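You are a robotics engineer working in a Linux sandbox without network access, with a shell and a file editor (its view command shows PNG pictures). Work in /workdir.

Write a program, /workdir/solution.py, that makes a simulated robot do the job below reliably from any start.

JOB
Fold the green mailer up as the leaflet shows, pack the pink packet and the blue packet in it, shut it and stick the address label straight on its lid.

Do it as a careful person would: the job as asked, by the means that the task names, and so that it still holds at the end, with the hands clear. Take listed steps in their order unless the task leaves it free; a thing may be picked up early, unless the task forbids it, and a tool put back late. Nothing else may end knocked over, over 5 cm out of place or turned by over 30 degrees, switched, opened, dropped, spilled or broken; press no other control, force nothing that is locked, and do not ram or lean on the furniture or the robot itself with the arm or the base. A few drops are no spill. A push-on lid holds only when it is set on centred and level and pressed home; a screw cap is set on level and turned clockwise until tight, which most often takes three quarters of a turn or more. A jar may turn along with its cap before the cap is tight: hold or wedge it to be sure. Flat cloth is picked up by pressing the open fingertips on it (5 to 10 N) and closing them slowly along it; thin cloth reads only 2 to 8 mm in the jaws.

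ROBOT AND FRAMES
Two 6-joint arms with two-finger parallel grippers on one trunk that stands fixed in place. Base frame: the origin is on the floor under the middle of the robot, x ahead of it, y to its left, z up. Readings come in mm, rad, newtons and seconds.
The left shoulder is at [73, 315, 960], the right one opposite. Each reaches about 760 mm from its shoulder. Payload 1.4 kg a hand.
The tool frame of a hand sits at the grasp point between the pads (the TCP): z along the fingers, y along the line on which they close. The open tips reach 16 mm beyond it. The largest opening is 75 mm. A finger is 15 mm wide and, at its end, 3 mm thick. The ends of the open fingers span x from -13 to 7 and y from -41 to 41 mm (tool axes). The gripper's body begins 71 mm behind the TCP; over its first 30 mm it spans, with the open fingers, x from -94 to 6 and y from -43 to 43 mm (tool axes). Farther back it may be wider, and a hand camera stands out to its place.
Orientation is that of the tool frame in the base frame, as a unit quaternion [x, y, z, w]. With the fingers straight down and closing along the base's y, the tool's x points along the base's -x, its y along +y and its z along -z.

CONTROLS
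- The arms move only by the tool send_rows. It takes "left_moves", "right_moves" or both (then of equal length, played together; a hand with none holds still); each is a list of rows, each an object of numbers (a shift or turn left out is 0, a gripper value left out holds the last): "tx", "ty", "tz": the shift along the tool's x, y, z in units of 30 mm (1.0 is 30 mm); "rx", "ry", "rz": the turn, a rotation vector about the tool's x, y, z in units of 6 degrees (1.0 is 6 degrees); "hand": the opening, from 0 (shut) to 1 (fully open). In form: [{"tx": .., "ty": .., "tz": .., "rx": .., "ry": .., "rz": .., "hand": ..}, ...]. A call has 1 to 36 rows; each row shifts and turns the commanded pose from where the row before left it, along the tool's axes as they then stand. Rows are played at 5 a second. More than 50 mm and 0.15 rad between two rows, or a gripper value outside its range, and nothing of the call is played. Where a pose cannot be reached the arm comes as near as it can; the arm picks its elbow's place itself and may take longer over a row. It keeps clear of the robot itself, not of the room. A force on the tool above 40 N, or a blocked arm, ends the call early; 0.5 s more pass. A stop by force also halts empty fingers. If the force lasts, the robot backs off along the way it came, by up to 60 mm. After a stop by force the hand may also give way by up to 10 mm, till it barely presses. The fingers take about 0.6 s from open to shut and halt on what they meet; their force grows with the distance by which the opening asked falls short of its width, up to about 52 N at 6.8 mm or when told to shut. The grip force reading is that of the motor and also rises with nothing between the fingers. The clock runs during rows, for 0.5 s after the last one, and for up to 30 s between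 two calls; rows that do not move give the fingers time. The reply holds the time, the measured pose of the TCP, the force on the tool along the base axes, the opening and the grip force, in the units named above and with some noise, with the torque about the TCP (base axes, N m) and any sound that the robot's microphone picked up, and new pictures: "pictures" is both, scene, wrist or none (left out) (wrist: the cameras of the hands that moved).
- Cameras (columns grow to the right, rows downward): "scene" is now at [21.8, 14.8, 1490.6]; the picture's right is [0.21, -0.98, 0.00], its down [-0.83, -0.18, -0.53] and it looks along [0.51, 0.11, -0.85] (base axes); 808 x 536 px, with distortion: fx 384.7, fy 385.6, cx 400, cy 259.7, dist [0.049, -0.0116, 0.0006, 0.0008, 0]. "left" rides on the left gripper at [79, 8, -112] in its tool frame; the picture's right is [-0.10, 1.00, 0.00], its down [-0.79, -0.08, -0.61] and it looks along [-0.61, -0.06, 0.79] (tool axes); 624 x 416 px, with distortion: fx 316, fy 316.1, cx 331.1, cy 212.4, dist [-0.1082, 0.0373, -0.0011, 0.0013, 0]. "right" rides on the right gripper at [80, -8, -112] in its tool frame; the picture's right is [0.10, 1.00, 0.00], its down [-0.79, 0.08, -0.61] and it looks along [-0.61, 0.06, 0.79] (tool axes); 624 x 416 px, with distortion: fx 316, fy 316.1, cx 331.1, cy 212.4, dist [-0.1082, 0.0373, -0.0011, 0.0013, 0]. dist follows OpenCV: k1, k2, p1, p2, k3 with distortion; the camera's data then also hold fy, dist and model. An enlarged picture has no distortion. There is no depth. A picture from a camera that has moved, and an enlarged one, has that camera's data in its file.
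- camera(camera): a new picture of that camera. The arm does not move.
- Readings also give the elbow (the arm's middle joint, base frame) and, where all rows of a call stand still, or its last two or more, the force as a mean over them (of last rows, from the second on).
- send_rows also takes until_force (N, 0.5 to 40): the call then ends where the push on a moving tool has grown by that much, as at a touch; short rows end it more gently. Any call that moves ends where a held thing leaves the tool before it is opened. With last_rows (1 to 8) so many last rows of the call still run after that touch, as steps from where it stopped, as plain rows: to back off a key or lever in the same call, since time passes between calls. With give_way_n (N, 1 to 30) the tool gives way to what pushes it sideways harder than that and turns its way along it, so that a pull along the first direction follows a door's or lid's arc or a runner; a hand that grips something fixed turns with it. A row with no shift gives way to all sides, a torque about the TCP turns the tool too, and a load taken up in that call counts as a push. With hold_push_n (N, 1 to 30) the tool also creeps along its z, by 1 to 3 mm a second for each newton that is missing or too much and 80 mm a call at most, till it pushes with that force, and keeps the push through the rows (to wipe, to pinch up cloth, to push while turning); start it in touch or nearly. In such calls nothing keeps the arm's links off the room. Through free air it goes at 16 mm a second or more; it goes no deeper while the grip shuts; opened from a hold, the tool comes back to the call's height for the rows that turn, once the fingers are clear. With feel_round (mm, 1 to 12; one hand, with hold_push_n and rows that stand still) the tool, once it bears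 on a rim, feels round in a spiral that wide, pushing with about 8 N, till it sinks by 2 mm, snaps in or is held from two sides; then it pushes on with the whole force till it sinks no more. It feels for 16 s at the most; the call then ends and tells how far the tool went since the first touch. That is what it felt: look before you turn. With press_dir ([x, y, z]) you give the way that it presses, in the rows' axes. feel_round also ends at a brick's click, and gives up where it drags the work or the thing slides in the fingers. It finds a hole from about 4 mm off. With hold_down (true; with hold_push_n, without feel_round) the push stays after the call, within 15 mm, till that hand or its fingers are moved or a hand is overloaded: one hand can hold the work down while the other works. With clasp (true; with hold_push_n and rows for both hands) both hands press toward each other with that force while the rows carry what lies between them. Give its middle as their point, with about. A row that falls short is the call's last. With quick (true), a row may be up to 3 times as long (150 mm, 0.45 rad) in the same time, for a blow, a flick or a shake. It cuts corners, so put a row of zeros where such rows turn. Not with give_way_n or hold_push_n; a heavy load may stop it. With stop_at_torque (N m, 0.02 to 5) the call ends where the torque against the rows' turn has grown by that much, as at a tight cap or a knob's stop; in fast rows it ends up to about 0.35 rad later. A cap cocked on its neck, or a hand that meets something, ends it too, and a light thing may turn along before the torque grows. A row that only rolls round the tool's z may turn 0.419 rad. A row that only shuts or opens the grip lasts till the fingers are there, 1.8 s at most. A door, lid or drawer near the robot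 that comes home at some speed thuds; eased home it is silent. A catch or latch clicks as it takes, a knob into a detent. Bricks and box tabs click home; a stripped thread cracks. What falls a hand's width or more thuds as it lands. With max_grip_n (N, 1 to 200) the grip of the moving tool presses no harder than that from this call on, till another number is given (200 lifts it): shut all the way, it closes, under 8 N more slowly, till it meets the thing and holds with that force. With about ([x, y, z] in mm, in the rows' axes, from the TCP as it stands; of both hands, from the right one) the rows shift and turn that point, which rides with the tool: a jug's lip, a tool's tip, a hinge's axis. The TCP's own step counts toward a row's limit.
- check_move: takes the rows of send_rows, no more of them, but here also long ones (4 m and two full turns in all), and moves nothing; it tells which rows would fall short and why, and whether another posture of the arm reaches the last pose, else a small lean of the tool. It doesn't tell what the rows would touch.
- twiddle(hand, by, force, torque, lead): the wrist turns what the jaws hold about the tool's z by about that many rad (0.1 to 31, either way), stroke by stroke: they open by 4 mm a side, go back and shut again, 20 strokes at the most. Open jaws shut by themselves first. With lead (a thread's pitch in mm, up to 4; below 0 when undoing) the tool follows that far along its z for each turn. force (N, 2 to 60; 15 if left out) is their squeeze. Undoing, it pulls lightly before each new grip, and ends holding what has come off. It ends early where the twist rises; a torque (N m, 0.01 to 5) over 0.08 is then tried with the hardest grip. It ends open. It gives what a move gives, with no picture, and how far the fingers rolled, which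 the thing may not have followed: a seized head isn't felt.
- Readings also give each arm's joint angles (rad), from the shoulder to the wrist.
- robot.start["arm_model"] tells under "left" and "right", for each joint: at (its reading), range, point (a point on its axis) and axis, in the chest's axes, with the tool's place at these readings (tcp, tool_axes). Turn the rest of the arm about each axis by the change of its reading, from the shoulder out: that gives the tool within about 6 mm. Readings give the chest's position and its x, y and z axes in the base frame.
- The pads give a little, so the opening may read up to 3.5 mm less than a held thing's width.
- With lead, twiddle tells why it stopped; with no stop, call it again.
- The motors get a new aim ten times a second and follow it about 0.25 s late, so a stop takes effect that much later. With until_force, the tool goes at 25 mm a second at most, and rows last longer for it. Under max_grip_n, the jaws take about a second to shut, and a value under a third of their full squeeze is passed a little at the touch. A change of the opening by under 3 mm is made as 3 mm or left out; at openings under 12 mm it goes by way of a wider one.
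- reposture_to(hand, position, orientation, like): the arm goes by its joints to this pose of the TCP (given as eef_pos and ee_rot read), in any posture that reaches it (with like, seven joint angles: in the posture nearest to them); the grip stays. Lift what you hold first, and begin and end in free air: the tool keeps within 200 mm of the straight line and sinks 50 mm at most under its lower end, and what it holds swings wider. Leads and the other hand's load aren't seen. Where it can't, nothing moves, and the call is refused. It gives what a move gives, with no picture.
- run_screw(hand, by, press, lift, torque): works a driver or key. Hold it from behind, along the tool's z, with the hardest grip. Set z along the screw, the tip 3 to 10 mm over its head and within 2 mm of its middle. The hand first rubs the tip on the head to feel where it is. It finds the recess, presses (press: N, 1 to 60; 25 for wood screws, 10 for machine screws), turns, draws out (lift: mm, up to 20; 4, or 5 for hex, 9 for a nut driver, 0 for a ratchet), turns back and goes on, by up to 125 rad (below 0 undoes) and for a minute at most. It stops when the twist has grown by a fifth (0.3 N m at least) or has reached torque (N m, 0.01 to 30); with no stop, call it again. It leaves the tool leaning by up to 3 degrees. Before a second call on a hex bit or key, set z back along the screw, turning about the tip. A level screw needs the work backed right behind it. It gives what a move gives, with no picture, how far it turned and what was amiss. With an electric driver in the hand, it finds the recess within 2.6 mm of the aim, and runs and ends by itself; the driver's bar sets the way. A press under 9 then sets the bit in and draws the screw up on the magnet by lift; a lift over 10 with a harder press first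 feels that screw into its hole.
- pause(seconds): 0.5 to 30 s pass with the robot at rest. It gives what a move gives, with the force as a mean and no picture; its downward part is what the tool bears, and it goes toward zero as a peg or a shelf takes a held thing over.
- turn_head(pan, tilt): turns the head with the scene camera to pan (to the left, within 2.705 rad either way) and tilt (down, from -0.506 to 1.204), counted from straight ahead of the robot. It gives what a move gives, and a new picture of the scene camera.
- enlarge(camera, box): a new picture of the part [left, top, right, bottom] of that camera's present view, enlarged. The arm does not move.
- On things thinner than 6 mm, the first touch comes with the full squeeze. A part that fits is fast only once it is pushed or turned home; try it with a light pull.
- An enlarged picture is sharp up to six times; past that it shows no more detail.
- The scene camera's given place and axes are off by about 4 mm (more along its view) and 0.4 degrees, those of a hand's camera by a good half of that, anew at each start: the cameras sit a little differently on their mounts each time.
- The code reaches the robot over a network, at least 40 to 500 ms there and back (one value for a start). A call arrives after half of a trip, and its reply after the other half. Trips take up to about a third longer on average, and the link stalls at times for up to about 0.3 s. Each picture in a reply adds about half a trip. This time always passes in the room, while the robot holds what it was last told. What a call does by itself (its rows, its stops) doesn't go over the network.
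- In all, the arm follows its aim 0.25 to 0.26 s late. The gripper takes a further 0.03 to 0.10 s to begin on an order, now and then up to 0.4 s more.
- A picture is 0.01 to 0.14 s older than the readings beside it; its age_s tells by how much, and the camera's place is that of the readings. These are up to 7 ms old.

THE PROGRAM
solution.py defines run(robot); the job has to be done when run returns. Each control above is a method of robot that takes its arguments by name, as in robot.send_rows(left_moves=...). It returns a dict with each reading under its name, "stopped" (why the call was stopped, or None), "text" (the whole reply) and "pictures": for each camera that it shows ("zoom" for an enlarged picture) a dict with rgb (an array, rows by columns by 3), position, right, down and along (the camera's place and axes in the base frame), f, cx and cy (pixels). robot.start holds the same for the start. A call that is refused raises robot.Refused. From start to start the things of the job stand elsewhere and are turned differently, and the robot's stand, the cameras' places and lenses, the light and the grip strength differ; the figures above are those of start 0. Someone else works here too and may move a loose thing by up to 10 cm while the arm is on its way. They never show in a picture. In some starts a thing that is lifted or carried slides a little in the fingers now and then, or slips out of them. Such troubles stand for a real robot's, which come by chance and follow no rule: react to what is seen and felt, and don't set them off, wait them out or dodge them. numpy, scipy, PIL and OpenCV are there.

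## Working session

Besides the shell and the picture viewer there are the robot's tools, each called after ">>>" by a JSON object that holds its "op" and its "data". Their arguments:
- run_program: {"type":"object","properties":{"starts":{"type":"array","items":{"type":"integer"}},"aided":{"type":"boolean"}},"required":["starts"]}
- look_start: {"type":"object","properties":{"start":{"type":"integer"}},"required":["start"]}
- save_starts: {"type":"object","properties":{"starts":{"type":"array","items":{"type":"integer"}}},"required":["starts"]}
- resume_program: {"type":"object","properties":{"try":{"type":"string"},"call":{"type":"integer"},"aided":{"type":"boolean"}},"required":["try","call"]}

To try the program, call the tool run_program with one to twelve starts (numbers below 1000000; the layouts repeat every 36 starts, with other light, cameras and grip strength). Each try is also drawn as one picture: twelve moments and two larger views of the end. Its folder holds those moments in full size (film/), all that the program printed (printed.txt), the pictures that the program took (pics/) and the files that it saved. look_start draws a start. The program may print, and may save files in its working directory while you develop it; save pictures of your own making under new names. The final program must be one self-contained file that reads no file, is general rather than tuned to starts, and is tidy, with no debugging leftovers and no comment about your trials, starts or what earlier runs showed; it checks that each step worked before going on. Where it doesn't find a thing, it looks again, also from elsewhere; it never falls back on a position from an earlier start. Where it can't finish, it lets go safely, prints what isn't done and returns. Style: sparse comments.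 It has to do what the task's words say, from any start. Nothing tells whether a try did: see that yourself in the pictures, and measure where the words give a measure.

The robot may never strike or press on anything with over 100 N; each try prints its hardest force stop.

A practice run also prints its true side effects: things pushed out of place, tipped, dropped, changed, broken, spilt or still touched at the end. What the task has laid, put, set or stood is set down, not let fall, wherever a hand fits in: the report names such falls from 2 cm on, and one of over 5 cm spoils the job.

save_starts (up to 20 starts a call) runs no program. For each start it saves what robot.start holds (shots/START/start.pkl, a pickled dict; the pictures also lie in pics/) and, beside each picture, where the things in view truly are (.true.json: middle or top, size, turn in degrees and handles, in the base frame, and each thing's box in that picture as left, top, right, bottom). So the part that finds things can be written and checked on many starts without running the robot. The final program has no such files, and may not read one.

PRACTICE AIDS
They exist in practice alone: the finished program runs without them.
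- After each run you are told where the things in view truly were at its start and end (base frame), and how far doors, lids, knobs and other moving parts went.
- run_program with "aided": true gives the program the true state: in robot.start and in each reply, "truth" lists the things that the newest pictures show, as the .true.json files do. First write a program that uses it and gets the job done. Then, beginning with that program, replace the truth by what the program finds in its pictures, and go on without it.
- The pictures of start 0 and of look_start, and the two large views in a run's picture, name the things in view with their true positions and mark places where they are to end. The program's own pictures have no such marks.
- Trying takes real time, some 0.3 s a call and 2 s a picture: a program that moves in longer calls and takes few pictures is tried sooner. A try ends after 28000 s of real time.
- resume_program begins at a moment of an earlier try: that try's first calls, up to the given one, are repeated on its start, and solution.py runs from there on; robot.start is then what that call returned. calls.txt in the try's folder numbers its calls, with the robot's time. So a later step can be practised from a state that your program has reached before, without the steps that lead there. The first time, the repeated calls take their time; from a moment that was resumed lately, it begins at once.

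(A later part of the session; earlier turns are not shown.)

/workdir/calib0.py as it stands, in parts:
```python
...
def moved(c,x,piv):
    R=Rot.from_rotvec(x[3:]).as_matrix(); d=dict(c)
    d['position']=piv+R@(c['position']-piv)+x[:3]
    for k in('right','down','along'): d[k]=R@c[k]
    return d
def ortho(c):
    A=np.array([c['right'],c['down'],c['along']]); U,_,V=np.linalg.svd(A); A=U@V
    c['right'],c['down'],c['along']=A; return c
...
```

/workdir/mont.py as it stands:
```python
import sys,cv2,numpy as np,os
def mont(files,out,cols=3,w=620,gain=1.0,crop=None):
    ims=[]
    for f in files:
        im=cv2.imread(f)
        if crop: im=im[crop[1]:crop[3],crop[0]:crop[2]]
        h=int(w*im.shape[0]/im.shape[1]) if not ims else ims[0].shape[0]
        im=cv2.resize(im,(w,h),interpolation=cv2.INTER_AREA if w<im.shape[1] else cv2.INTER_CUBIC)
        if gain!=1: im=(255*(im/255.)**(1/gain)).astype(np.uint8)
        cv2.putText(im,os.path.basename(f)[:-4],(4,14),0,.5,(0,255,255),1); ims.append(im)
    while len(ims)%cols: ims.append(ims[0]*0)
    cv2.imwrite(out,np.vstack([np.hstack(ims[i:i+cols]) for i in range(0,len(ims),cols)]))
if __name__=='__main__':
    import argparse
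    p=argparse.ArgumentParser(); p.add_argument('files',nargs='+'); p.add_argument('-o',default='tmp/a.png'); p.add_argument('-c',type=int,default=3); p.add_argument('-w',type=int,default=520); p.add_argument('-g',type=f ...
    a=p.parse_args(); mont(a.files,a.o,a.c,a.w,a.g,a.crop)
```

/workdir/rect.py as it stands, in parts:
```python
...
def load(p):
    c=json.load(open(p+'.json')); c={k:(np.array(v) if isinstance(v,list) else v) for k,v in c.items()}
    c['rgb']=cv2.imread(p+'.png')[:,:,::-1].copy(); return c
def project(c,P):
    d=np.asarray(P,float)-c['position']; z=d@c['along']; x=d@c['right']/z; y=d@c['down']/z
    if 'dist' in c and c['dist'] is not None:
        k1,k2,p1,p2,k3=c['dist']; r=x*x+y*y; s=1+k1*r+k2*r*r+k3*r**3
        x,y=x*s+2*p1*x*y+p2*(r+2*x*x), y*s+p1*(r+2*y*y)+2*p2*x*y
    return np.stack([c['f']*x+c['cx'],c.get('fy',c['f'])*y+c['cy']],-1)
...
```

```bash
cd /workdir
cat > src/core.py <<'E'
import math

import cv2
import numpy as np
from scipy.optimize import least_squares
from scipy.spatial.transform import Rotation

TABLE = 740.0
DOWN = np.diag([-1.0, 1.0, -1.0])
Q_LOW = np.array([-2.58, -1.535, 0.035, -1.535, 0.035, -2.059])
Q_HIGH = np.array([3.01, 2.059, 3.054, 1.535, 3.106, 2.059])
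LAG = np.radians([0.17, 0.5, 0.36, 0.23, 0.34, 0.3])


class Failed(Exception):
    pass


def unit(v):
    v = np.asarray(v, float)
    return v / np.linalg.norm(v, axis=-1, keepdims=True)


def rot_x(a):
    c, s = math.cos(a), math.sin(a)
    return np.array([[1, 0, 0], [0, c, -s], [0, s, c]])


def rot_y(a):
    c, s = math.cos(a), math.sin(a)
    return np.array([[c, 0, s], [0, 1, 0], [-s, 0, c]])


def rot_z(a):
    c, s = math.cos(a), math.sin(a)
    return np.array([[c, -s, 0], [s, c, 0], [0, 0, 1]])


def rot_exp(v):
    return cv2.Rodrigues(np.asarray(v, float))[0]


def rot_log(R):
    return Rotation.from_matrix(R).as_rotvec()


def frame(R=None, p=(0, 0, 0)):
    T = np.eye(4)
    if R is not None:
        T[:3, :3] = R
    T[:3, 3] = p
    return T


def inverse(T):
    return frame(T[:3, :3].T, -T[:3, :3].T @ T[:3, 3])


def apply(T, p):
    return np.asarray(p, float) @ T[:3, :3].T + T[:3, 3]


def nudge(x, about=(0, 0, 0)):
    R = rot_exp(x[3:6])
    return frame(R, x[:3] + np.asarray(about) - R @ about)


def shifted(T, d):
    return frame(T[:3, :3], T[:3, 3] + d)


def blend(A, B, s):
    R = A[:3, :3] @ rot_exp(s * rot_log(A[:3, :3].T @ B[:3, :3]))
    return frame(R, A[:3, 3] + s * (B[:3, 3] - A[:3, 3]))


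def gap(A, B):
    c = (np.trace(A[:3, :3].T @ B[:3, :3]) - 1) / 2
    return np.linalg.norm(B[:3, 3] - A[:3, 3]), math.acos(min(1.0, max(-1.0, c)))


def wrap(a):
    return (a + math.pi) % (2 * math.pi) - math.pi


def attitude(yaw=0.0, pitch=0.0, roll=0.0):
    """Fingers down at zero; pitch swings them along the heading, roll to its left (degrees)."""
    return rot_z(math.radians(yaw)) @ rot_y(-math.radians(pitch)) @ rot_x(math.radians(roll)) @ DOWN


class Arm:
    """Kinematics of one arm, with the errors between its readings and its true pose."""

    def __init__(self, name):
        self.name = name
        self.side = 1 if name == "left" else -1
        self.shoulder = np.array([60.0, 300.0 * self.side, 960.0])
        self.offset = np.zeros(6)
        self.base = np.eye(4)
        self.mount = np.eye(4)
        self.trim = np.zeros(6)
        self.way = np.zeros(6)
        self.grip = 1.0
        self.q = self.aim = self.sent = None

    def links(self, q):
        s = self.side
        yaw = rot_z(-s * q[0])
        shoulder = self.shoulder + yaw @ [20, 0, 0]
        elbow = shoulder + yaw @ rot_y(q[1]) @ [0, 0, 264]
        wrist = elbow + yaw @ rot_y(q[1] + q[2]) @ [-60, 0, 245]
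        R = yaw @ rot_y(q[1] + q[2] + q[3] - math.pi)
        knuckle = wrist - 74 * R[:, 2]
        R = R @ rot_x(s * (q[4] - math.pi / 2)) @ rot_z(s * q[5]) @ DOWN
        return frame(R, knuckle + R @ [44, 0, 166.3]), np.array([shoulder, elbow, wrist, knuckle])

    def joints_for(self, T):
        s = self.side
        d = apply(T, [-44, 0, -166.3]) - self.shoulder
        heading = math.atan2(d[1], d[0])
        M = rot_z(-heading) @ T[:3, :3] @ DOWN
        tilt = math.atan2(M[0, 2], M[2, 2])
        r = math.hypot(d[0], d[1]) - 20 + 74 * math.sin(tilt)
        z = d[2] + 74 * math.cos(tilt)
        reach, fore = math.hypot(r, z), math.hypot(245, 60)
        bend = math.acos(max(-1.0, min(1.0, (reach ** 2 - 264 ** 2 - fore ** 2) / (2 * 264 * fore))))
        q2 = math.atan2(r, z) - math.atan2(fore * math.sin(bend), 264 + fore * math.cos(bend))
        q3 = bend + math.atan2(60, 245)
        return np.array([-s * heading, q2, q3, tilt + math.pi - q2 - q3,
                         math.pi / 2 - s * math.asin(M[1, 2]), s * math.atan2(M[1, 0], M[1, 1])])

    def sag(self, q):
        T, (shoulder, elbow, wrist, knuckle) = self.links(q)
        out = np.array([math.cos(q[0]), -self.side * math.sin(q[0]), 0])
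        mass = apply(T, [-35, 0, -105])
        lever = mass - knuckle
        weight = np.array([-lever[1], lever[0], 0]) * 0.00687
        turn = unit(np.cross([-out[1], out[0], 0], wrist - knuckle)) * self.side
        g = np.array([0, (5.5 * elbow + 16.5 * wrist + 3.4 * knuckle + 6.9 * mass - 32.3 * shoulder) @ out / 1000 + 1.4,
                      0, (5.6 * knuckle + 6.87 * mass - 12.47 * wrist) @ out / 1000,
                      weight @ turn, -self.side * weight @ T[:3, 2]])
        return np.radians(g * [0, 0.04, 0, 0.33, 0.35, 0.1] + np.tanh(g / 0.03) * [0, 0, 0, 0.09, 0.05, 0.15])

    def true_pose(self, q, way=0.0):
        return self.base @ self.links(q + self.offset + self.sag(q) - [0.0023 * way, 0, 0, 0, 0, 0])[0]

    def solve(self, T):
        q = self.joints_for(inverse(self.base) @ T) - self.offset
        return q - self.sag(q)

    def slack(self, q):
        """Distance (rad) to the nearest joint limit or to the stretched elbow."""
        return min((q - Q_LOW).min(), (Q_HIGH - q).min(), q[2] - 0.4)

    @property
    def pose(self):
        return self.true_pose(self.q, self.way[0])

    @property
    def goal(self):
        return self.true_pose(self.aim)


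class Body:
    """The robot, commanded in true poses."""

    def __init__(self, robot):
        self.robot = robot
        self.left, self.right = self.arms = Arm("left"), Arm("right")
        self.take(robot.start)
        for arm in self.arms:
            self.resync(arm)

    def take(self, reply):
        self.reply = reply
        for arm in self.arms:
            n = arm.name
            if n + "_eef_pos" not in reply:
                continue
            arm.read = frame(Rotation.from_quat(reply[n + "_ee_rot"]).as_matrix(), reply[n + "_eef_pos"])
            arm.q = np.array(reply[n + "_joint angles"])[[0, 1, 3, 4, 5, 6]]
            arm.force = np.array(reply.get(n + "_mean force", reply[n + "_wrist_force"]))
            arm.opening = reply[n + "_opening"]
        return reply

    def resync(self, arm):
        arm.sent, arm.aim, arm.trim = arm.read.copy(), arm.q.copy(), np.zeros(6)

    def rows(self, arm, qs, grips):
        out = []
        for q, grip in zip(qs, grips):
            arm.way = np.clip(arm.way + (q - arm.aim) / 0.004, -1, 1)
            arm.aim = q
            T = arm.links(q + arm.trim + LAG * arm.way)[0]
            step = inverse(arm.sent) @ T
            arm.sent = T
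            values = np.r_[step[:3, 3] / 30, np.degrees(rot_log(step[:3, :3])) / 6]
            row = dict(zip(("tx", "ty", "tz", "rx", "ry", "rz"), values.tolist()))
            if grip is not None:
                row["hand"] = arm.grip = float(grip)
            out.append(row)
        return out

    def play(self, paths, grips=None, **options):
        """Play joint paths of equal length, one per arm."""
        n = len(next(iter(paths.values())))
        grips = {a: g if np.ndim(g) else [g] * n for a, g in (grips or {}).items()}
        for i in range(0, n, 36):
            moves = {a.name + "_moves": self.rows(a, qs[i:i + 36], grips.get(a, [None] * n)[i:i + 36])
                     for a, qs in paths.items()}
            reply = self.take(self.robot.send_rows(**moves, **options))
            if reply["stopped"]:
                for arm in paths:
                    self.resync(arm)
                return False
        return True

    def line(self, arm, poses, step, turn):
        """Joint path through the poses in straight pieces."""
        out, last = [], arm.goal
        for T in poses:
            d, a = gap(last, T)
            n = max(1, math.ceil(max(d / step, a / turn)))
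            out += [arm.solve(blend(last, T, (i + 1) / n)) for i in range(n)]
            last = T
        if min(arm.slack(q) for q in out) < -0.02:
            raise Failed(f"the {arm.name} arm does not reach")
        return out

    def move(self, arm, poses, step=30.0, turn=0.12, grip=None, **options):
        poses = [poses] if isinstance(poses, np.ndarray) else poses
        return self.play({arm: self.line(arm, poses, step, turn)}, {arm: grip}, **options)

    def sweep(self, arm, q, start=None):
        """Joint path that is straight in joint space."""
        start = arm.aim if start is None else start
        n = max(1, math.ceil(np.abs(q - start).max() / 0.1))
        while True:
            qs = [start + (q - start) * i / n for i in range(n + 1)]
            poses = [arm.links(k)[0] for k in qs]
            if all(d < 38 and a < 0.115 for d, a in map(gap, poses, poses[1:])):
                return qs[1:]
            n += 1 + n // 6

    def swing(self, targets, grips=None):
        paths = {a: self.sweep(a, q) for a, q in targets.items()}
        n = max(map(len, paths.values()))
        return self.play({a: p + p[-1:] * (n - len(p)) for a, p in paths.items()}, grips)

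    def hold(self, arm, rows=1, grip=None, **options):
        return self.play({arm: [arm.aim] * rows}, {arm: grip}, **options)

    def settle(self, *arms, tolerance=0.7):
        """Trim the command until the free hands stand where they were sent."""
        for _ in range(3):
            late = [a for a in arms if gap(a.true_pose(a.q), a.goal)[0] > tolerance]
            if not late:
                break
            for arm in late:
                arm.trim = np.clip(arm.trim + 0.9 * (arm.aim - arm.q), -0.025, 0.025)
            self.play({a: [a.aim] for a in late})
E
cat > src/dev.py <<'E'
import pickle, base64, sys
np.set_printoptions(precision=1, suppress=True, linewidth=170)
LOG = None
def log(*a):
    global LOG
    LOG = LOG or open('log.txt', 'w')
    print(*a, file=LOG, flush=True)
def show(b, tag, *arms):
    for a in arms:
        log(tag, a.name, 't', b.reply.get('t'), 'tip', apply(a.pose, [0, 0, 16]), 'err', a.pose[:3, 3] - a.goal[:3, 3], 'F', a.force, 'open', a.opening, b.reply['stopped'] or '', [l for l in b.reply['text'].split('\n') if 'sound' in l or 'heard' in l or 'click' in l] or '')
SHORT = lambda n: ''.join(w[0] for w in n.split()[2:-1]) + n.split()[-1][:3]
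def angles(r):
    o = []
    for t in r.get('truth', []):
        if 'now' in t: o.append(f"{SHORT(t['name'])}={t['now']:.0f}")
        if t['name'] == 'green mailer': o.insert(0, f"{t['centre']} {t['yaw']} tilt {t['tilt']}")
    return ' '.join(o)
NSNAP = [0]
def snap(b, tag, cam='scene', box=None):
    r = b.robot.enlarge(camera=cam, box=box) if box else b.robot.camera(camera=cam)
    c = r['pictures']['zoom' if box else cam]
    cv2.imwrite(f's{NSNAP[0]:03d}_{tag}.png', c['rgb'][:, :, ::-1]); NSNAP[0] += 1
    log('  ', tag, angles(r))
    return r
E
cat > fit25.py <<'E'
exec(open('src/core.py').read())
import pickle
np.set_printoptions(precision=2,suppress=True,linewidth=160)
data=pickle.load(open('tmp/cal2.pkl','rb')); out={}
for h in('left','right'):
    a=Arm(h); D=[d for d in data[25] if d[0]==h]
    def res(p):
        a.offset=p[:6]; a.base=nudge(p[6:12],a.shoulder); a.mount=nudge(p[12:18],[79,0,-112]); o=[]
        for _,r,x,J,qc,qp,_,_ in D:
            q=np.array(r[h+'_joint angles'])[[0,1,3,4,5,6]]; T0=frame(Rotation.from_quat(r[h+'_ee_rot']).as_matrix(),r[h+'_eef_pos'])
            M=nudge(x,T0[:3,3])@T0; T=a.true_pose(q,np.sign(qc-qp)[0])@a.mount
            o+=[(T[:3,3]-M[:3,3])/.6,rot_log(T[:3,:3]@M[:3,:3].T)/.002]
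        return np.concatenate(o+[p/np.r_[.02,.02,.02,.07,.07,.07,6,6,6,.02,.02,.02,2,2,2,.005,.005,.005]])
    s=least_squares(res,np.zeros(18),x_scale='jac'); p=s.x; e=res(p)[:-18].reshape(-1,6)
    print(h,e.std(0)*[.6,.6,.6,.115,.115,.115],np.degrees(p[:6]),p[6:9],np.degrees(p[9:12]),p[12:15],np.degrees(p[15:]))
    out[h]=p.tolist()
    q=np.array([.4,.5,1.7,.3,1.1,-.7]); print(a.solve(a.true_pose(q))-q)
open('src/cal25.py','w').write(f'''CAL={out}
def preset(b):
    for a in b.arms:
        p=np.array(CAL[a.name]); a.offset=p[:6]; a.base=nudge(p[6:12],a.shoulder); a.mount=nudge(p[12:18],[79,0,-112])
''')
E
python3 fit25.py
cat > src/e1.py <<'E'
PARK=np.array([-.3,-.1,1.8,1.4,1.57,0])
def run(robot):
    b=Body(robot); preset(b); L,R=b.arms
    b.swing({L:PARK,R:PARK})
    out=[]
    cam=robot.start['pictures']['scene']
    def proj(c,P):
        d=P-c['position']; return np.array([c['f']*(d@c['right'])/(d@c['along'])+c['cx'],c['f']*(d@c['down'])/(d@c['along'])+c['cy']])
    for tag,Rm,g in (('side',attitude(-90,75,0)@rot_z(math.pi/2),0),('sideo',attitude(-90,75,0)@rot_z(math.pi/2),1),('top',attitude(-90,75,0),1),('topc',attitude(-90,75,0),0)):
        T=frame(Rm,[330,-80,1050]); q=L.solve(T); log(tag,q,L.slack(q))
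        b.swing({L:q},{L:g}); b.hold(L,3); b.settle(L); show(b,tag,L)
        for P,w in ((apply(T,[-20,0,-90]),170),(apply(T,[0,0,-15]),67)):
            p=proj(cam,P); r=snap(b,tag,box=[int(p[0]-w),int(p[1]-w*.667),int(p[0]+w),int(p[1]+w*.667)]); out.append((tag,L.pose,r['pictures']['zoom']))
        out.append((tag,L.pose,snap(b,tag,'left')['pictures']['left']))
    pickle.dump(out,open('log.pkl','wb'))
E
cat > build.py <<'E'
import sys
open('solution.py','w').write('\n\n'.join(open(f'src/{n}.py').read() for n in sys.argv[1:]))
E
python3 build.py core dev cal25 e1; python3 - <<'E'
exec(open('/workdir/solution.py').read())
a=Arm('left')
for Rm in (attitude(-90,75,0)@rot_z(math.pi/2),attitude(-90,75,0)@rot_z(-math.pi/2),attitude(-90,75,0)): q=a.solve(frame(Rm,[330,-80,1050])); print(q,a.slack(q))
E
```

```text
left [0.67 0.87 0.69 0.12 0.12 0.14] [-0.17  0.83 -0.82 -1.28 -1.68 -2.43] [-9.1   2.07 -1.78] [ 0.01 -1.15  0.17] [ 0.28  0.46 -3.31] [ 0.06 -0.11 -0.01]
[ 0. -0. -0.  0. -0.  0.]
right [0.88 0.78 0.82 0.14 0.19 0.16] [0.38 0.53 0.35 3.82 2.07 3.43] [15.35 -2.56 -4.15] [-0.02 -1.36  0.38] [ 0.72 -0.18 -2.58] [-0.11 -0.35  0.03]
[-0. -0.  0.  0. -0.  0.]
[ 0.8 -0.   2.3 -0.3  0.8 -1.8] 0.22499468966972458
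[ 0.6  0.2  2.  -0.2  0.7  1.2] 0.6201684831945073
[ 0.7  0.1  2.  -0.1  0.7 -0.3] 0.7096117529708189
```

>>> {"op": "run_program", "data": {"starts": [25]}}

```text
start 25: the program ran to its end; ended at 34 s after 33 calls; force stops 0; side effects: none; picture: runs/007_start25/film.png
truly, at the start (base frame, mm): green mailer middle [390.0, -9.0, 742.0], turned -90.0 degrees; pink packet middle [367.0, 291.0, 749.0], turned -114.0 degrees; green mailer inside top [394.0, -9.0, 743.0], turned -90.0 degrees; blue packet middle [596.0, 221.0, 749.0], turned 99.0 degrees; address label middle [543.0, -362.0, 815.0], turned -86.0 degrees; green mailer right front ear middle [301.0, -120.0, 742.0], turned to -0.0 degrees (shut 90.0, open 0.0); green mailer right outer wall middle [390.0, -129.0, 742.0], turned to 0.0 degrees (shut 90.0, open 0.0); green mailer right wall top middle [390.0, -163.0, 742.0], turned to -0.0 degrees (shut 90.0, open 0.0); green mailer right inner wall middle [390.0, -198.0, 742.0], turned to -0.0 degrees (shut 90.0, open 0.0); green mailer front wall middle [300.0, -9.0, 742.0], turned to -0.0 degrees (shut 90.0, open 0.0); green mailer left front ear middle [301.0, 102.0, 742.0], turned to 0.0 degrees (shut 90.0, open 0.0); green mailer right back ear middle [479.0, -120.0, 742.0], turned to -0.0 degrees (shut 90.0, open 0.0); green mailer left wall top middle [390.0, 146.0, 742.0], turned to -0.0 degrees (shut 90.0, open 0.0); green mailer left outer wall middle [390.0, 111.0, 742.0], turned to 0.0 degrees (shut 90.0, open 0.0); green mailer left inner wall middle [390.0, 181.0, 742.0], turned to -0.0 degrees (shut 90.0, open 0.0); green mailer back wall middle [481.0, -8.0, 742.0], turned to -0.1 degrees (shut 90.0,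 open 0.0)
truly, at the end (base frame, mm): green mailer middle [390.0, -9.0, 742.0], turned -90.0 degrees; pink packet middle [367.0, 291.0, 749.0], turned -114.0 degrees; green mailer inside top [394.0, -9.0, 743.0], turned -90.0 degrees; address label middle [543.0, -362.0, 815.0], turned -86.0 degrees; green mailer right front ear middle [301.0, -120.0, 742.0], turned to -0.0 degrees (shut 90.0, open 0.0); green mailer right outer wall middle [390.0, -129.0, 742.0], turned to 0.0 degrees (shut 90.0, open 0.0); green mailer front wall middle [300.0, -9.0, 742.0], turned to -0.0 degrees (shut 90.0, open 0.0); green mailer right wall top middle [390.0, -163.0, 742.0], turned to -0.0 degrees (shut 90.0, open 0.0); green mailer right inner wall middle [390.0, -198.0, 742.0], turned to -0.0 degrees (shut 90.0, open 0.0); green mailer right back ear middle [479.0, -120.0, 742.0], turned to -0.0 degrees (shut 90.0, open 0.0); green mailer back wall middle [481.0, -8.0, 742.0], turned to -0.1 degrees (shut 90.0, open 0.0); green mailer left front ear middle [301.0, 102.0, 742.0], turned to 0.0 degrees (shut 90.0, open 0.0); green mailer left outer wall middle [390.0, 111.0, 742.0], turned to 0.0 degrees (shut 90.0, open 0.0); green mailer left wall top middle [390.0, 146.0, 742.0], turned to -0.0 degrees (shut 90.0, open 0.0); green mailer left back ear middle [479.0, 103.0, 742.0], turned to -0.0 degrees (shut 90.0, open 0.0); green mailer right lid wing middle [570.0, -109.0, 742.0], turned to -0.0 degrees (shut 90.0, open 0.0)
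truly, parts that move: green mailer right front ear turns from 90 (shut) to 0 (open) degrees: -0 at the start, -0 to -0 on the way, -0 at the end; green mailer right outer wall turns from 90 (shut) to 0 (open) degrees: 0 at the start, 0 to 0 on the way, 0 at the end; green mailer right wall top turns from 90 (shut) to 0 (open) degrees: -0 at the start, -0 to -0 on the way, -0 at the end; green mailer right inner wall turns from 90 (shut) to 0 (open) degrees: -0 at the start, -0 to -0 on the way, -0 at the end; green mailer front wall turns from 90 (shut) to 0 (open) degrees: -0 at the start, -0 to -0 on the way, -0 at the end; green mailer left front ear turns from 90 (shut) to 0 (open) degrees: 0 at the start, 0 to 0 on the way, 0 at the end; green mailer right back ear turns from 90 (shut) to 0 (open) degrees: -0 at the start, -0 to -0 on the way, -0 at the end; green mailer left wall top turns from 90 (shut) to 0 (open) degrees: -0 at the start, -0 to -0 on the way, -0 at the end
```

```bash
cd /workdir; cat > last.sh <<'E'
ls -dt runs/*/ | head -${1:-1} | tail -1
E
d=$(sh last.sh); echo $d; cat $d/log.txt | grep -v '^  '; python3 mont.py $d/s00[0134679]*.png $d/s010* $d/s005* -w 620 -g 1.8
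```

```text
runs/007_start25/
side [ 0.8  0.   2.2 -0.3  0.8 -1.8] 0.2752922350305991
side left t 13.1 tip [ 330.4  -95.3 1043.9] err [ 0.4  0.1 -1.9] F [ 1.4 -1.2  0.5] open 0.0  
sideo [ 0.8  0.   2.2 -0.3  0.8 -1.8] 0.2752922350305991
sideo left t 18.9 tip [ 329.   -95.5 1045.3] err [-1.  -0.1 -0.5] F [ 0.2 -0.9 -2.6] open 75.0  
top [ 0.7  0.1  1.9 -0.1  0.8 -0.2] 0.7170788234528094
top left t 27.2 tip [ 328.9  -96.6 1045.1] err [-0.9 -1.2 -0.7] F [-1.3  1.9  0.5] open 75.0  
topc [ 0.7  0.1  1.9 -0.1  0.8 -0.2] 0.7170788234528094
topc left t 33.1 tip [ 330.   -96.1 1044.4] err [ 0.  -0.7 -1.4] F [ 1.5 -0.7 -1. ] open 0.0  
```

View /workdir/tmp/a.png

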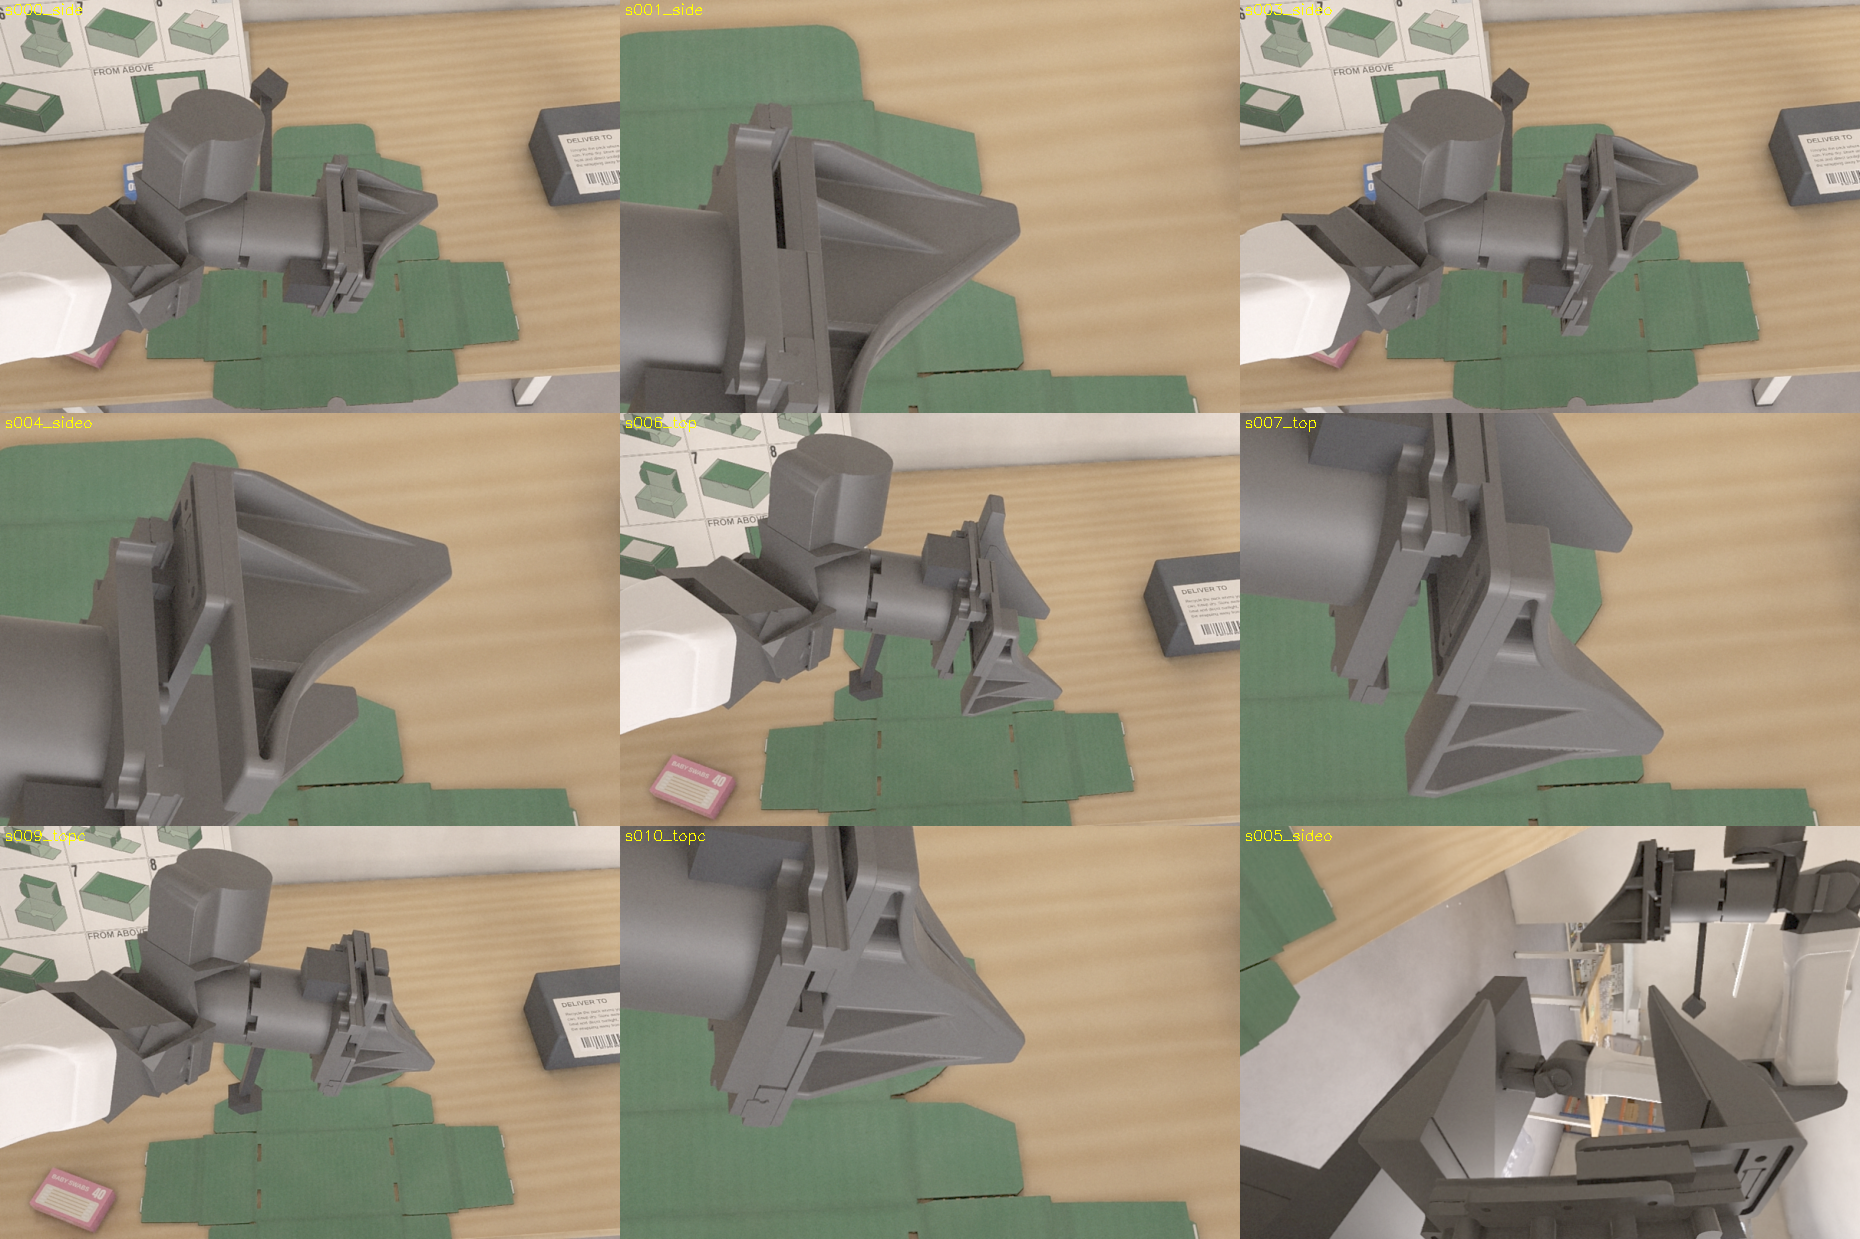

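```bash
cd /workdir; python3 - <<'E'
import pickle,cv2,numpy as np
from calib0 import *
out=pickle.load(open('runs/007_start25/log.pkl','rb'))
xs=np.r_[-1.66,-1.15,6.15,np.radians([.2,-.31,-.34])]
ims=[]
for k,ax,off in((0,0,0),(9,1,0)):
    tag,T,c=out[k]; c=moved(ortho(c),xs,np.array([390,-8.6,743]))
    s=3; z,a=np.meshgrid(np.arange(-200,30,1/s),np.arange(-110,110,1/s)); P=np.zeros(z.shape+(3,)); P[...,2]=z; P[...,ax]=a
    p=project(c,P@T[:3,:3].T+T[:3,3]).astype(np.float32); im=cv2.remap(c['rgb'][:,:,::-1],p[...,0],p[...,1],cv2.INTER_CUBIC); im=(255*(im/255)**.5).astype(np.uint8)
    for v in range(-200,30,20): cv2.line(im,((v+200)*s,0),((v+200)*s,660),(0,255,255) if v else (0,0,255)); cv2.putText(im,str(v),((v+200)*s,10),0,.4,(0,0,255))
    for v in range(-100,110,20): cv2.line(im,(0,(v+110)*s),(690,(v+110)*s),(0,255,255) if v else (0,0,255)); cv2.putText(im,str(v),(0,(v+110)*s),0,.4,(0,0,255))
    ims.append(im)
cv2.imwrite('tmp/a.png',np.hstack(ims))
E
cat > src/e2.py <<'E'
PARK=np.array([-.3,-.1,1.8,1.4,1.57,0])
def run(robot):
    b=Body(robot); preset(b); L,R=b.arms
    b.swing({L:PARK,R:PARK})
    a=R
    for pitch,roll,spin,g in [(0,0,0,0),(15,0,0,0),(30,0,0,0),(45,0,0,0),(60,0,0,0),(20,0,180,0),(35,0,180,0),(45,0,180,0),(55,0,180,0),(20,0,90,0),(40,0,90,0),(55,0,90,0),(65,0,90,0),(20,0,90,1),(40,0,90,1),(55,0,90,1),(65,0,90,1)]:
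        best=None
        for yaw in range(-60,100,10):
            T=frame(attitude(yaw,pitch,roll)@rot_z(math.radians(spin)),[0,0,0]); T[:3,3]=np.array([410,-20,743+50])-T[:3,:3]@[0,0,16]
            if spin==180: T[:3,:3]=attitude(yaw,-pitch,0); T[:3,3]=np.array([340,-60,743+50])-T[:3,:3]@[0,0,16]
            q=a.solve(T); s=min(a.slack(q),a.slack(a.solve(shifted(T,[0,0,-55]))))
            if best is None or s>best[0]: best=(s,T,q)
        s,T,q=best
        if s<0: log('skip',pitch,spin); continue
        b.swing({a:a.solve(shifted(T,[0,0,20]))},{a:g}); b.hold(a,2); f0=a.force.copy()
        ok=b.move(a,shifted(T,[0,0,-58]),step=4,until_force=7)
        M=a.pose; d=-M[2,:3]
        log(pitch,spin,g,'dir',np.round(d*100),'support',round(M[2,3]-743,1),'F',a.force,b.reply['stopped'],b.reply['t'])
        b.hold(a,2); log('    after hold',round(a.pose[2,3]-743,1),a.force)
        b.move(a,shifted(T,[0,0,20])); b.hold(a,2); show(b,'   up',a)
E
python3 build.py core dev cal25 e2
```

```text
(no output)
```

View /workdir/tmp/a.png

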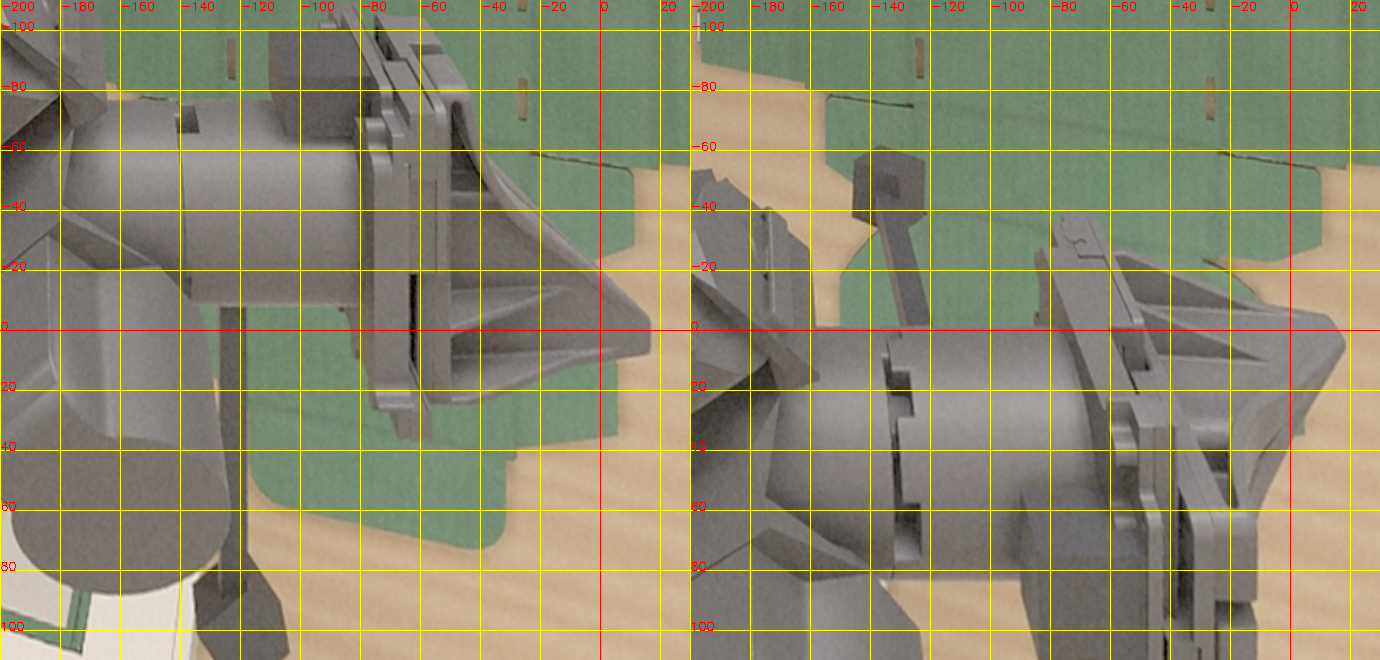

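>>> {"op": "run_program", "data": {"starts": [25]}}

```text
start 25: the program ran to its end; ended at 188 s after 103 calls; force stops 0; side effects: none; picture: runs/008_start25/film.png
truly, at the start (base frame, mm): green mailer middle [390.0, -9.0, 742.0], turned -90.0 degrees; pink packet middle [367.0, 291.0, 749.0], turned -114.0 degrees; green mailer inside top [394.0, -9.0, 743.0], turned -90.0 degrees; blue packet middle [596.0, 221.0, 749.0], turned 99.0 degrees; address label middle [543.0, -362.0, 815.0], turned -86.0 degrees; green mailer right front ear middle [301.0, -120.0, 742.0], turned to -0.0 degrees (shut 90.0, open 0.0); green mailer right outer wall middle [390.0, -129.0, 742.0], turned to 0.0 degrees (shut 90.0, open 0.0); green mailer right wall top middle [390.0, -163.0, 742.0], turned to -0.0 degrees (shut 90.0, open 0.0); green mailer right inner wall middle [390.0, -198.0, 742.0], turned to -0.0 degrees (shut 90.0, open 0.0); green mailer front wall middle [300.0, -9.0, 742.0], turned to -0.0 degrees (shut 90.0, open 0.0); green mailer left front ear middle [301.0, 102.0, 742.0], turned to 0.0 degrees (shut 90.0, open 0.0); green mailer right back ear middle [479.0, -120.0, 742.0], turned to -0.0 degrees (shut 90.0, open 0.0); green mailer left wall top middle [390.0, 146.0, 742.0], turned to -0.0 degrees (shut 90.0, open 0.0); green mailer left outer wall middle [390.0, 111.0, 742.0], turned to 0.0 degrees (shut 90.0, open 0.0); green mailer left inner wall middle [390.0, 181.0, 742.0], turned to -0.0 degrees (shut 90.0, open 0.0); green mailer back wall middle [481.0, -8.0, 742.0], turned to -0.1 degrees (shut 90.0, open 0.0)
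truly, at the end (base frame, mm): green mailer middle [403.0, 11.0, 741.0], turned -91.0 degrees; pink packet middle [367.0, 291.0, 749.0], turned -114.0 degrees; green mailer inside top [407.0, 11.0, 743.0], turned -91.0 degrees; blue packet middle [596.0, 221.0, 749.0], turned 99.0 degrees; address label middle [543.0, -362.0, 815.0], turned -86.0 degrees; green mailer right outer wall middle [402.0, -109.0, 742.0], turned to 0.0 degrees (shut 90.0, open 0.0); green mailer back wall middle [494.0, 10.0, 741.0], turned to -0.0 degrees (shut 90.0, open 0.0); green mailer right back ear middle [491.0, -101.0, 742.0], turned to 0.0 degrees (shut 90.0, open 0.0); green mailer front wall middle [313.0, 12.0, 742.0], turned to 0.0 degrees (shut 90.0, open 0.0); green mailer right wall top middle [401.0, -144.0, 742.0], turned to 0.0 degrees (shut 90.0, open 0.0); green mailer right front ear middle [313.0, -99.0, 742.0], turned to 0.0 degrees (shut 90.0, open 0.0); green mailer right inner wall middle [401.0, -178.0, 742.0], turned to 0.1 degrees (shut 90.0, open 0.0); green mailer left outer wall middle [404.0, 131.0, 742.0], turned to 0.0 degrees (shut 90.0, open 0.0); green mailer left back ear middle [494.0, 121.0, 742.0], turned to 0.0 degrees (shut 90.0, open 0.0); green mailer lid middle [583.0, 9.0, 741.0], turned to -0.0 degrees (shut 90.0, open 0.0); green mailer right lid wing middle [582.0, -91.0, 742.0], turned to 0.0 degrees (shut 90.0, open 0.0)
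truly, parts that move: green mailer right front ear turns from 90 (shut) to 0 (open) degrees: -0 at the start, -0 to -0 on the way, 0 at the end; green mailer right outer wall turns from 90 (shut) to 0 (open) degrees: 0 at the start, 0 to 0 on the way, 0 at the end; green mailer right wall top turns from 90 (shut) to 0 (open) degrees: -0 at the start, -0 to 0.1 on the way, 0 at the end; green mailer right inner wall turns from 90 (shut) to 0 (open) degrees: -0 at the start, -0 to 0.1 on the way, 0.1 at the end; green mailer front wall turns from 90 (shut) to 0 (open) degrees: -0 at the start, -0 to -0 on the way, 0 at the end; green mailer left front ear turns from 90 (shut) to 0 (open) degrees: 0 at the start, 0 to 0 on the way, 0 at the end; green mailer right back ear turns from 90 (shut) to 0 (open) degrees: -0 at the start, -0 to -0 on the way, 0 at the end; green mailer left wall top turns from 90 (shut) to 0 (open) degrees: -0 at the start, -0 to -0 on the way, -0 at the end
```

```bash
cd /workdir; d=$(sh last.sh); echo $d; cat $d/log.txt | cut -c1-230
```

```text
runs/008_start25/
0 0 0 dir [ -0.  -1. 100.] support 14.3 F [-0.5 -0.3  3. ] None 11.9
    after hold 14.3 [-0.1 -0.8  3.7]
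   up right t 15.2 tip [408.6 -19.7 811.9] err [-1.3  0.2 -1.1] F [ 0.9  0.2 -0.7] open 0.0  
15 0 0 dir [26. -0. 97.] support 15.4 F [-1.8 -1.6  3.9] None 24.8
    after hold 15.4 [-2.  -1.6  4.5]
   up right t 28.1 tip [409.6 -20.9 812.1] err [-0.3 -0.8 -0.8] F [-0.3 -0.5 -0.7] open 0.0  
30 0 0 dir [50.  0. 87.] support 16.3 F [1.4 0.8 1.2] stopped in row 20 (right hand): the force on the tool changed by as much as was asked; the commanded pose now lies on the row's line, as far along as the tool got 36.5
    after hold 16.2 [-0.6 -0.2  1.5]
   up right t 39.8 tip [411.4 -20.4 810.9] err [ 1.5 -0.4 -2.1] F [-0.1  0.3 -1.1] open 0.0  
45 0 0 dir [72. -1. 70.] support 15.4 F [-0.8  0.8  0.6] stopped in row 20 (right hand): the force on the tool changed by as much as was asked; the commanded pose now lies on the row's line, as far along as the tool got 47.1
    after hold 14.7 [ 0.9 -0.4  2.2]
   up right t 50.5 tip [408.6 -22.7 811.1] err [-1.3 -2.6 -1.8] F [ 0.1  0.3 -1.2] open 0.0  
60 0 0 dir [88. -3. 48.] support 11.2 F [-1.9 -1.1  3. ] None 57.8
    after hold 11.0 [-0.5 -1.1  3.8]
   up right t 61.1 tip [409.4 -22.8 813.8] err [-0.6 -2.6  0.8] F [ 0.2  0.2 -1.5] open 0.0  
20 180 0 dir [-35.   1.  94.] support 15.3 F [-1.6 -1.8  5.1] None 71.2
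    after hold 15.3 [-1.  -0.8  4. ]
   up right t 74.5 tip [337.7 -60.3 813.6] err [-2.  -0.3  0.5] F [ 0.5 -0.1 -1.1] open 0.0  
35 180 0 dir [-59.   2.  81.] support 14.9 F [-1.6 -1.5  4. ] None 81.5
    after hold 14.9 [-1.8 -0.6  3.5]
   up right t 84.8 tip [337.4 -60.3 815.5] err [-2.5 -0.4  2.3] F [ 0.2  0.  -1. ] open 0.0  
45 180 0 dir [-70.   2.  71.] support 26.7 F [-0.9  0.1  0.1] stopped in row 17 (right hand): the force on the tool changed by as much as was asked; the commanded pose now lies on the row's line, as far along as the tool got 91.0
    after hold 26.7 [-0.9 -0.4  1.1]
   up right t 94.2 tip [337.  -60.9 810.4] err [-2.9 -1.  -2.8] F [ 0.1  0.2 -1. ] open 0.0  
55 180 0 dir [-83.  -1.  56.] support 45.8 F [ 1.1 -1.   1.2] stopped in row 12 (right hand): the force on the tool changed by as much as was asked; the commanded pose now lies on the row's line, as far along as the tool got 99.3
    after hold 46.0 [-2.2  0.2  1.2]
   up right t 102.5 tip [337.6 -59.8 810.1] err [-2.4  0.1 -3. ] F [ 1.  -0.2 -1.1] open 0.0  
20 90 0 dir [  1. -35.  94.] support 13.8 F [-1.3 -1.5  4.9] None 111.5
    after hold 13.8 [-1.1 -1.7  4.1]
   up right t 114.8 tip [410.  -22.1 813.3] err [-0.  -2.1  0.2] F [-0.5  0.  -0.9] open 0.0  
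40 90 0 dir [ -0. -66.  75.] support 12.3 F [0.7 1.1 0.4] stopped in row 20 (right hand): the force on the tool changed by as much as was asked; the commanded pose now lies on the row's line, as far along as the tool got 122.9
    after hold 12.1 [ 1.5 -0.6  1. ]
   up right t 126.2 tip [407.8 -22.  808. ] err [-2.1 -1.8 -4.8] F [-0.5 -0.6 -0.8] open 0.0  
55 90 0 dir [  0. -82.  57.] support 8.0 F [-2.3 -0.9  2.5] None 133.6
    after hold 8.0 [-1.3 -0.5  2.5]
   up right t 136.9 tip [405.5 -20.6 810.2] err [-4.3 -0.5 -2.7] F [ 1.2  0.7 -1.3] open 0.0  
65 90 0 dir [ -1. -91.  42.] support 6.0 F [-2.5 -1.7  4.6] None 144.0
    after hold 6.1 [-1.8 -1.4  4.9]
   up right t 147.4 tip [404.2 -22.  811.7] err [-5.6 -2.  -1.3] F [ 1.1  1.3 -1.4] open 0.0  
20 90 1 dir [ -1. -32.  95.] support 27.2 F [-0.8 -0.4 -0.3] stopped in row 19 (right hand): the force on the tool changed by as much as was asked; the commanded pose now lies on the row's line, as far along as the tool got 156.1
    after hold 26.7 [-1.5 -1.2  2. ]
   up right t 159.3 tip [406.7 -21.1 809.9] err [-3.2 -0.9 -3. ] F [ 0.1  0.1 -1.1] open 75.0  
40 90 1 dir [ -1. -65.  76.] support 37.2 F [-0.8  0.2 -0.6] stopped in row 15 (right hand): the force on the tool changed by as much as was asked; the commanded pose now lies on the row's line, as far along as the tool got 166.2
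    after hold 37.6 [0.8 0.3 1. ]
   up right t 169.3 tip [409.4 -20.5 810.2] err [-0.5 -0.4 -2.8] F [-0.   0.1 -1.3] open 75.0  
55 90 1 dir [ -0. -84.  55.] support 41.0 F [ 0.5 -0.6  1.7] stopped in row 14 (right hand): the force on the tool changed by as much as was asked; the commanded pose now lies on the row's line, as far along as the tool got 175.6
    after hold 41.0 [-1.2  0.5  0.8]
   up right t 178.7 tip [408.2 -22.1 811. ] err [-1.8 -2.  -1.9] F [ 1.4  0.6 -1.1] open 75.0  
65 90 1 dir [  1. -92.  38.] support 41.2 F [-0.2  0.7  0.9] stopped in row 15 (right hand): the force on the tool changed by as much as was asked; the commanded pose now lies on the row's line, as far along as the tool got 184.6
    after hold 41.2 [-0.6 -0.2  0.6]
   up right t 187.8 tip [410.2 -21.5 808.7] err [ 0.2 -1.4 -4. ] F [ 1.6  0.2 -1.1] open 75.0  
```

```bash
cd /workdir
cat >> src/core.py <<'E'


TIP = np.array([1.0, 0.0, 14.5])


def aimed(point, z, x, at=TIP):
    """Pose with the fingers along z, the camera side toward x and the tool point `at` on point."""
    z = unit(z)
    x = unit(np.asarray(x, float) - np.dot(x, z) * z)
    R = np.column_stack([x, np.cross(z, x), z])
    return frame(R, np.asarray(point, float) - R @ at)
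E
cat > src/e3.py <<'E'
PARK=np.array([-.3,-.1,1.8,1.4,1.57,0])
sin=lambda d:math.sin(math.radians(d)); cos=lambda d:math.cos(math.radians(d))
def run(robot):
    b=Body(robot); preset(b); L,R=b.arms
    B=frame(rot_z(-math.pi/2),[390,-8.6,740])
    Z=[280,170,540,345]
    H=B@aimed([-55,0,3],[sin(30),0,-cos(30)],[0,-1,0])
    E=lambda u,w,t=45:B@aimed([u,0,w],[-sin(t),0,-cos(t)],[0,-1,0])
    b.swing({L:L.solve(shifted(H,[0,0,80])),R:R.solve(E(235,60))},{L:0,R:0})
    b.move(L,shifted(H,[0,0,5])); b.settle(L); b.move(L,shifted(H,[0,0,-14]),step=5); show(b,'hold',L)
    b.move(R,E(229,8)); b.settle(R); b.move(R,E(229,0),step=3); show(b,'down',R)
    b.move(R,E(214,0.5),step=3); show(b,'in',R,L); snap(b,'in',box=Z)
    for a in (2,4,8,14,22,35):
        b.move(R,E(88.5+125*cos(a),1.5+125*sin(a)),step=4); show(b,f'a{a}',R); snap(b,f'a{a}',box=Z)
    snap(b,'hc','right')
    for a in (60,90):
        b.move(R,[E(88.5+115*cos(k),1.5+115*sin(k)) for k in range(a-20,a+1,5)],step=10); show(b,f'a{a}',R); snap(b,f'a{a}',box=Z)
    b.move(R,E(230,170)); snap(b,'free',box=Z)
    robot.pause(seconds=10); snap(b,'free2',box=Z)
E
python3 build.py core dev cal25 e3
```

```text
(no output)
```

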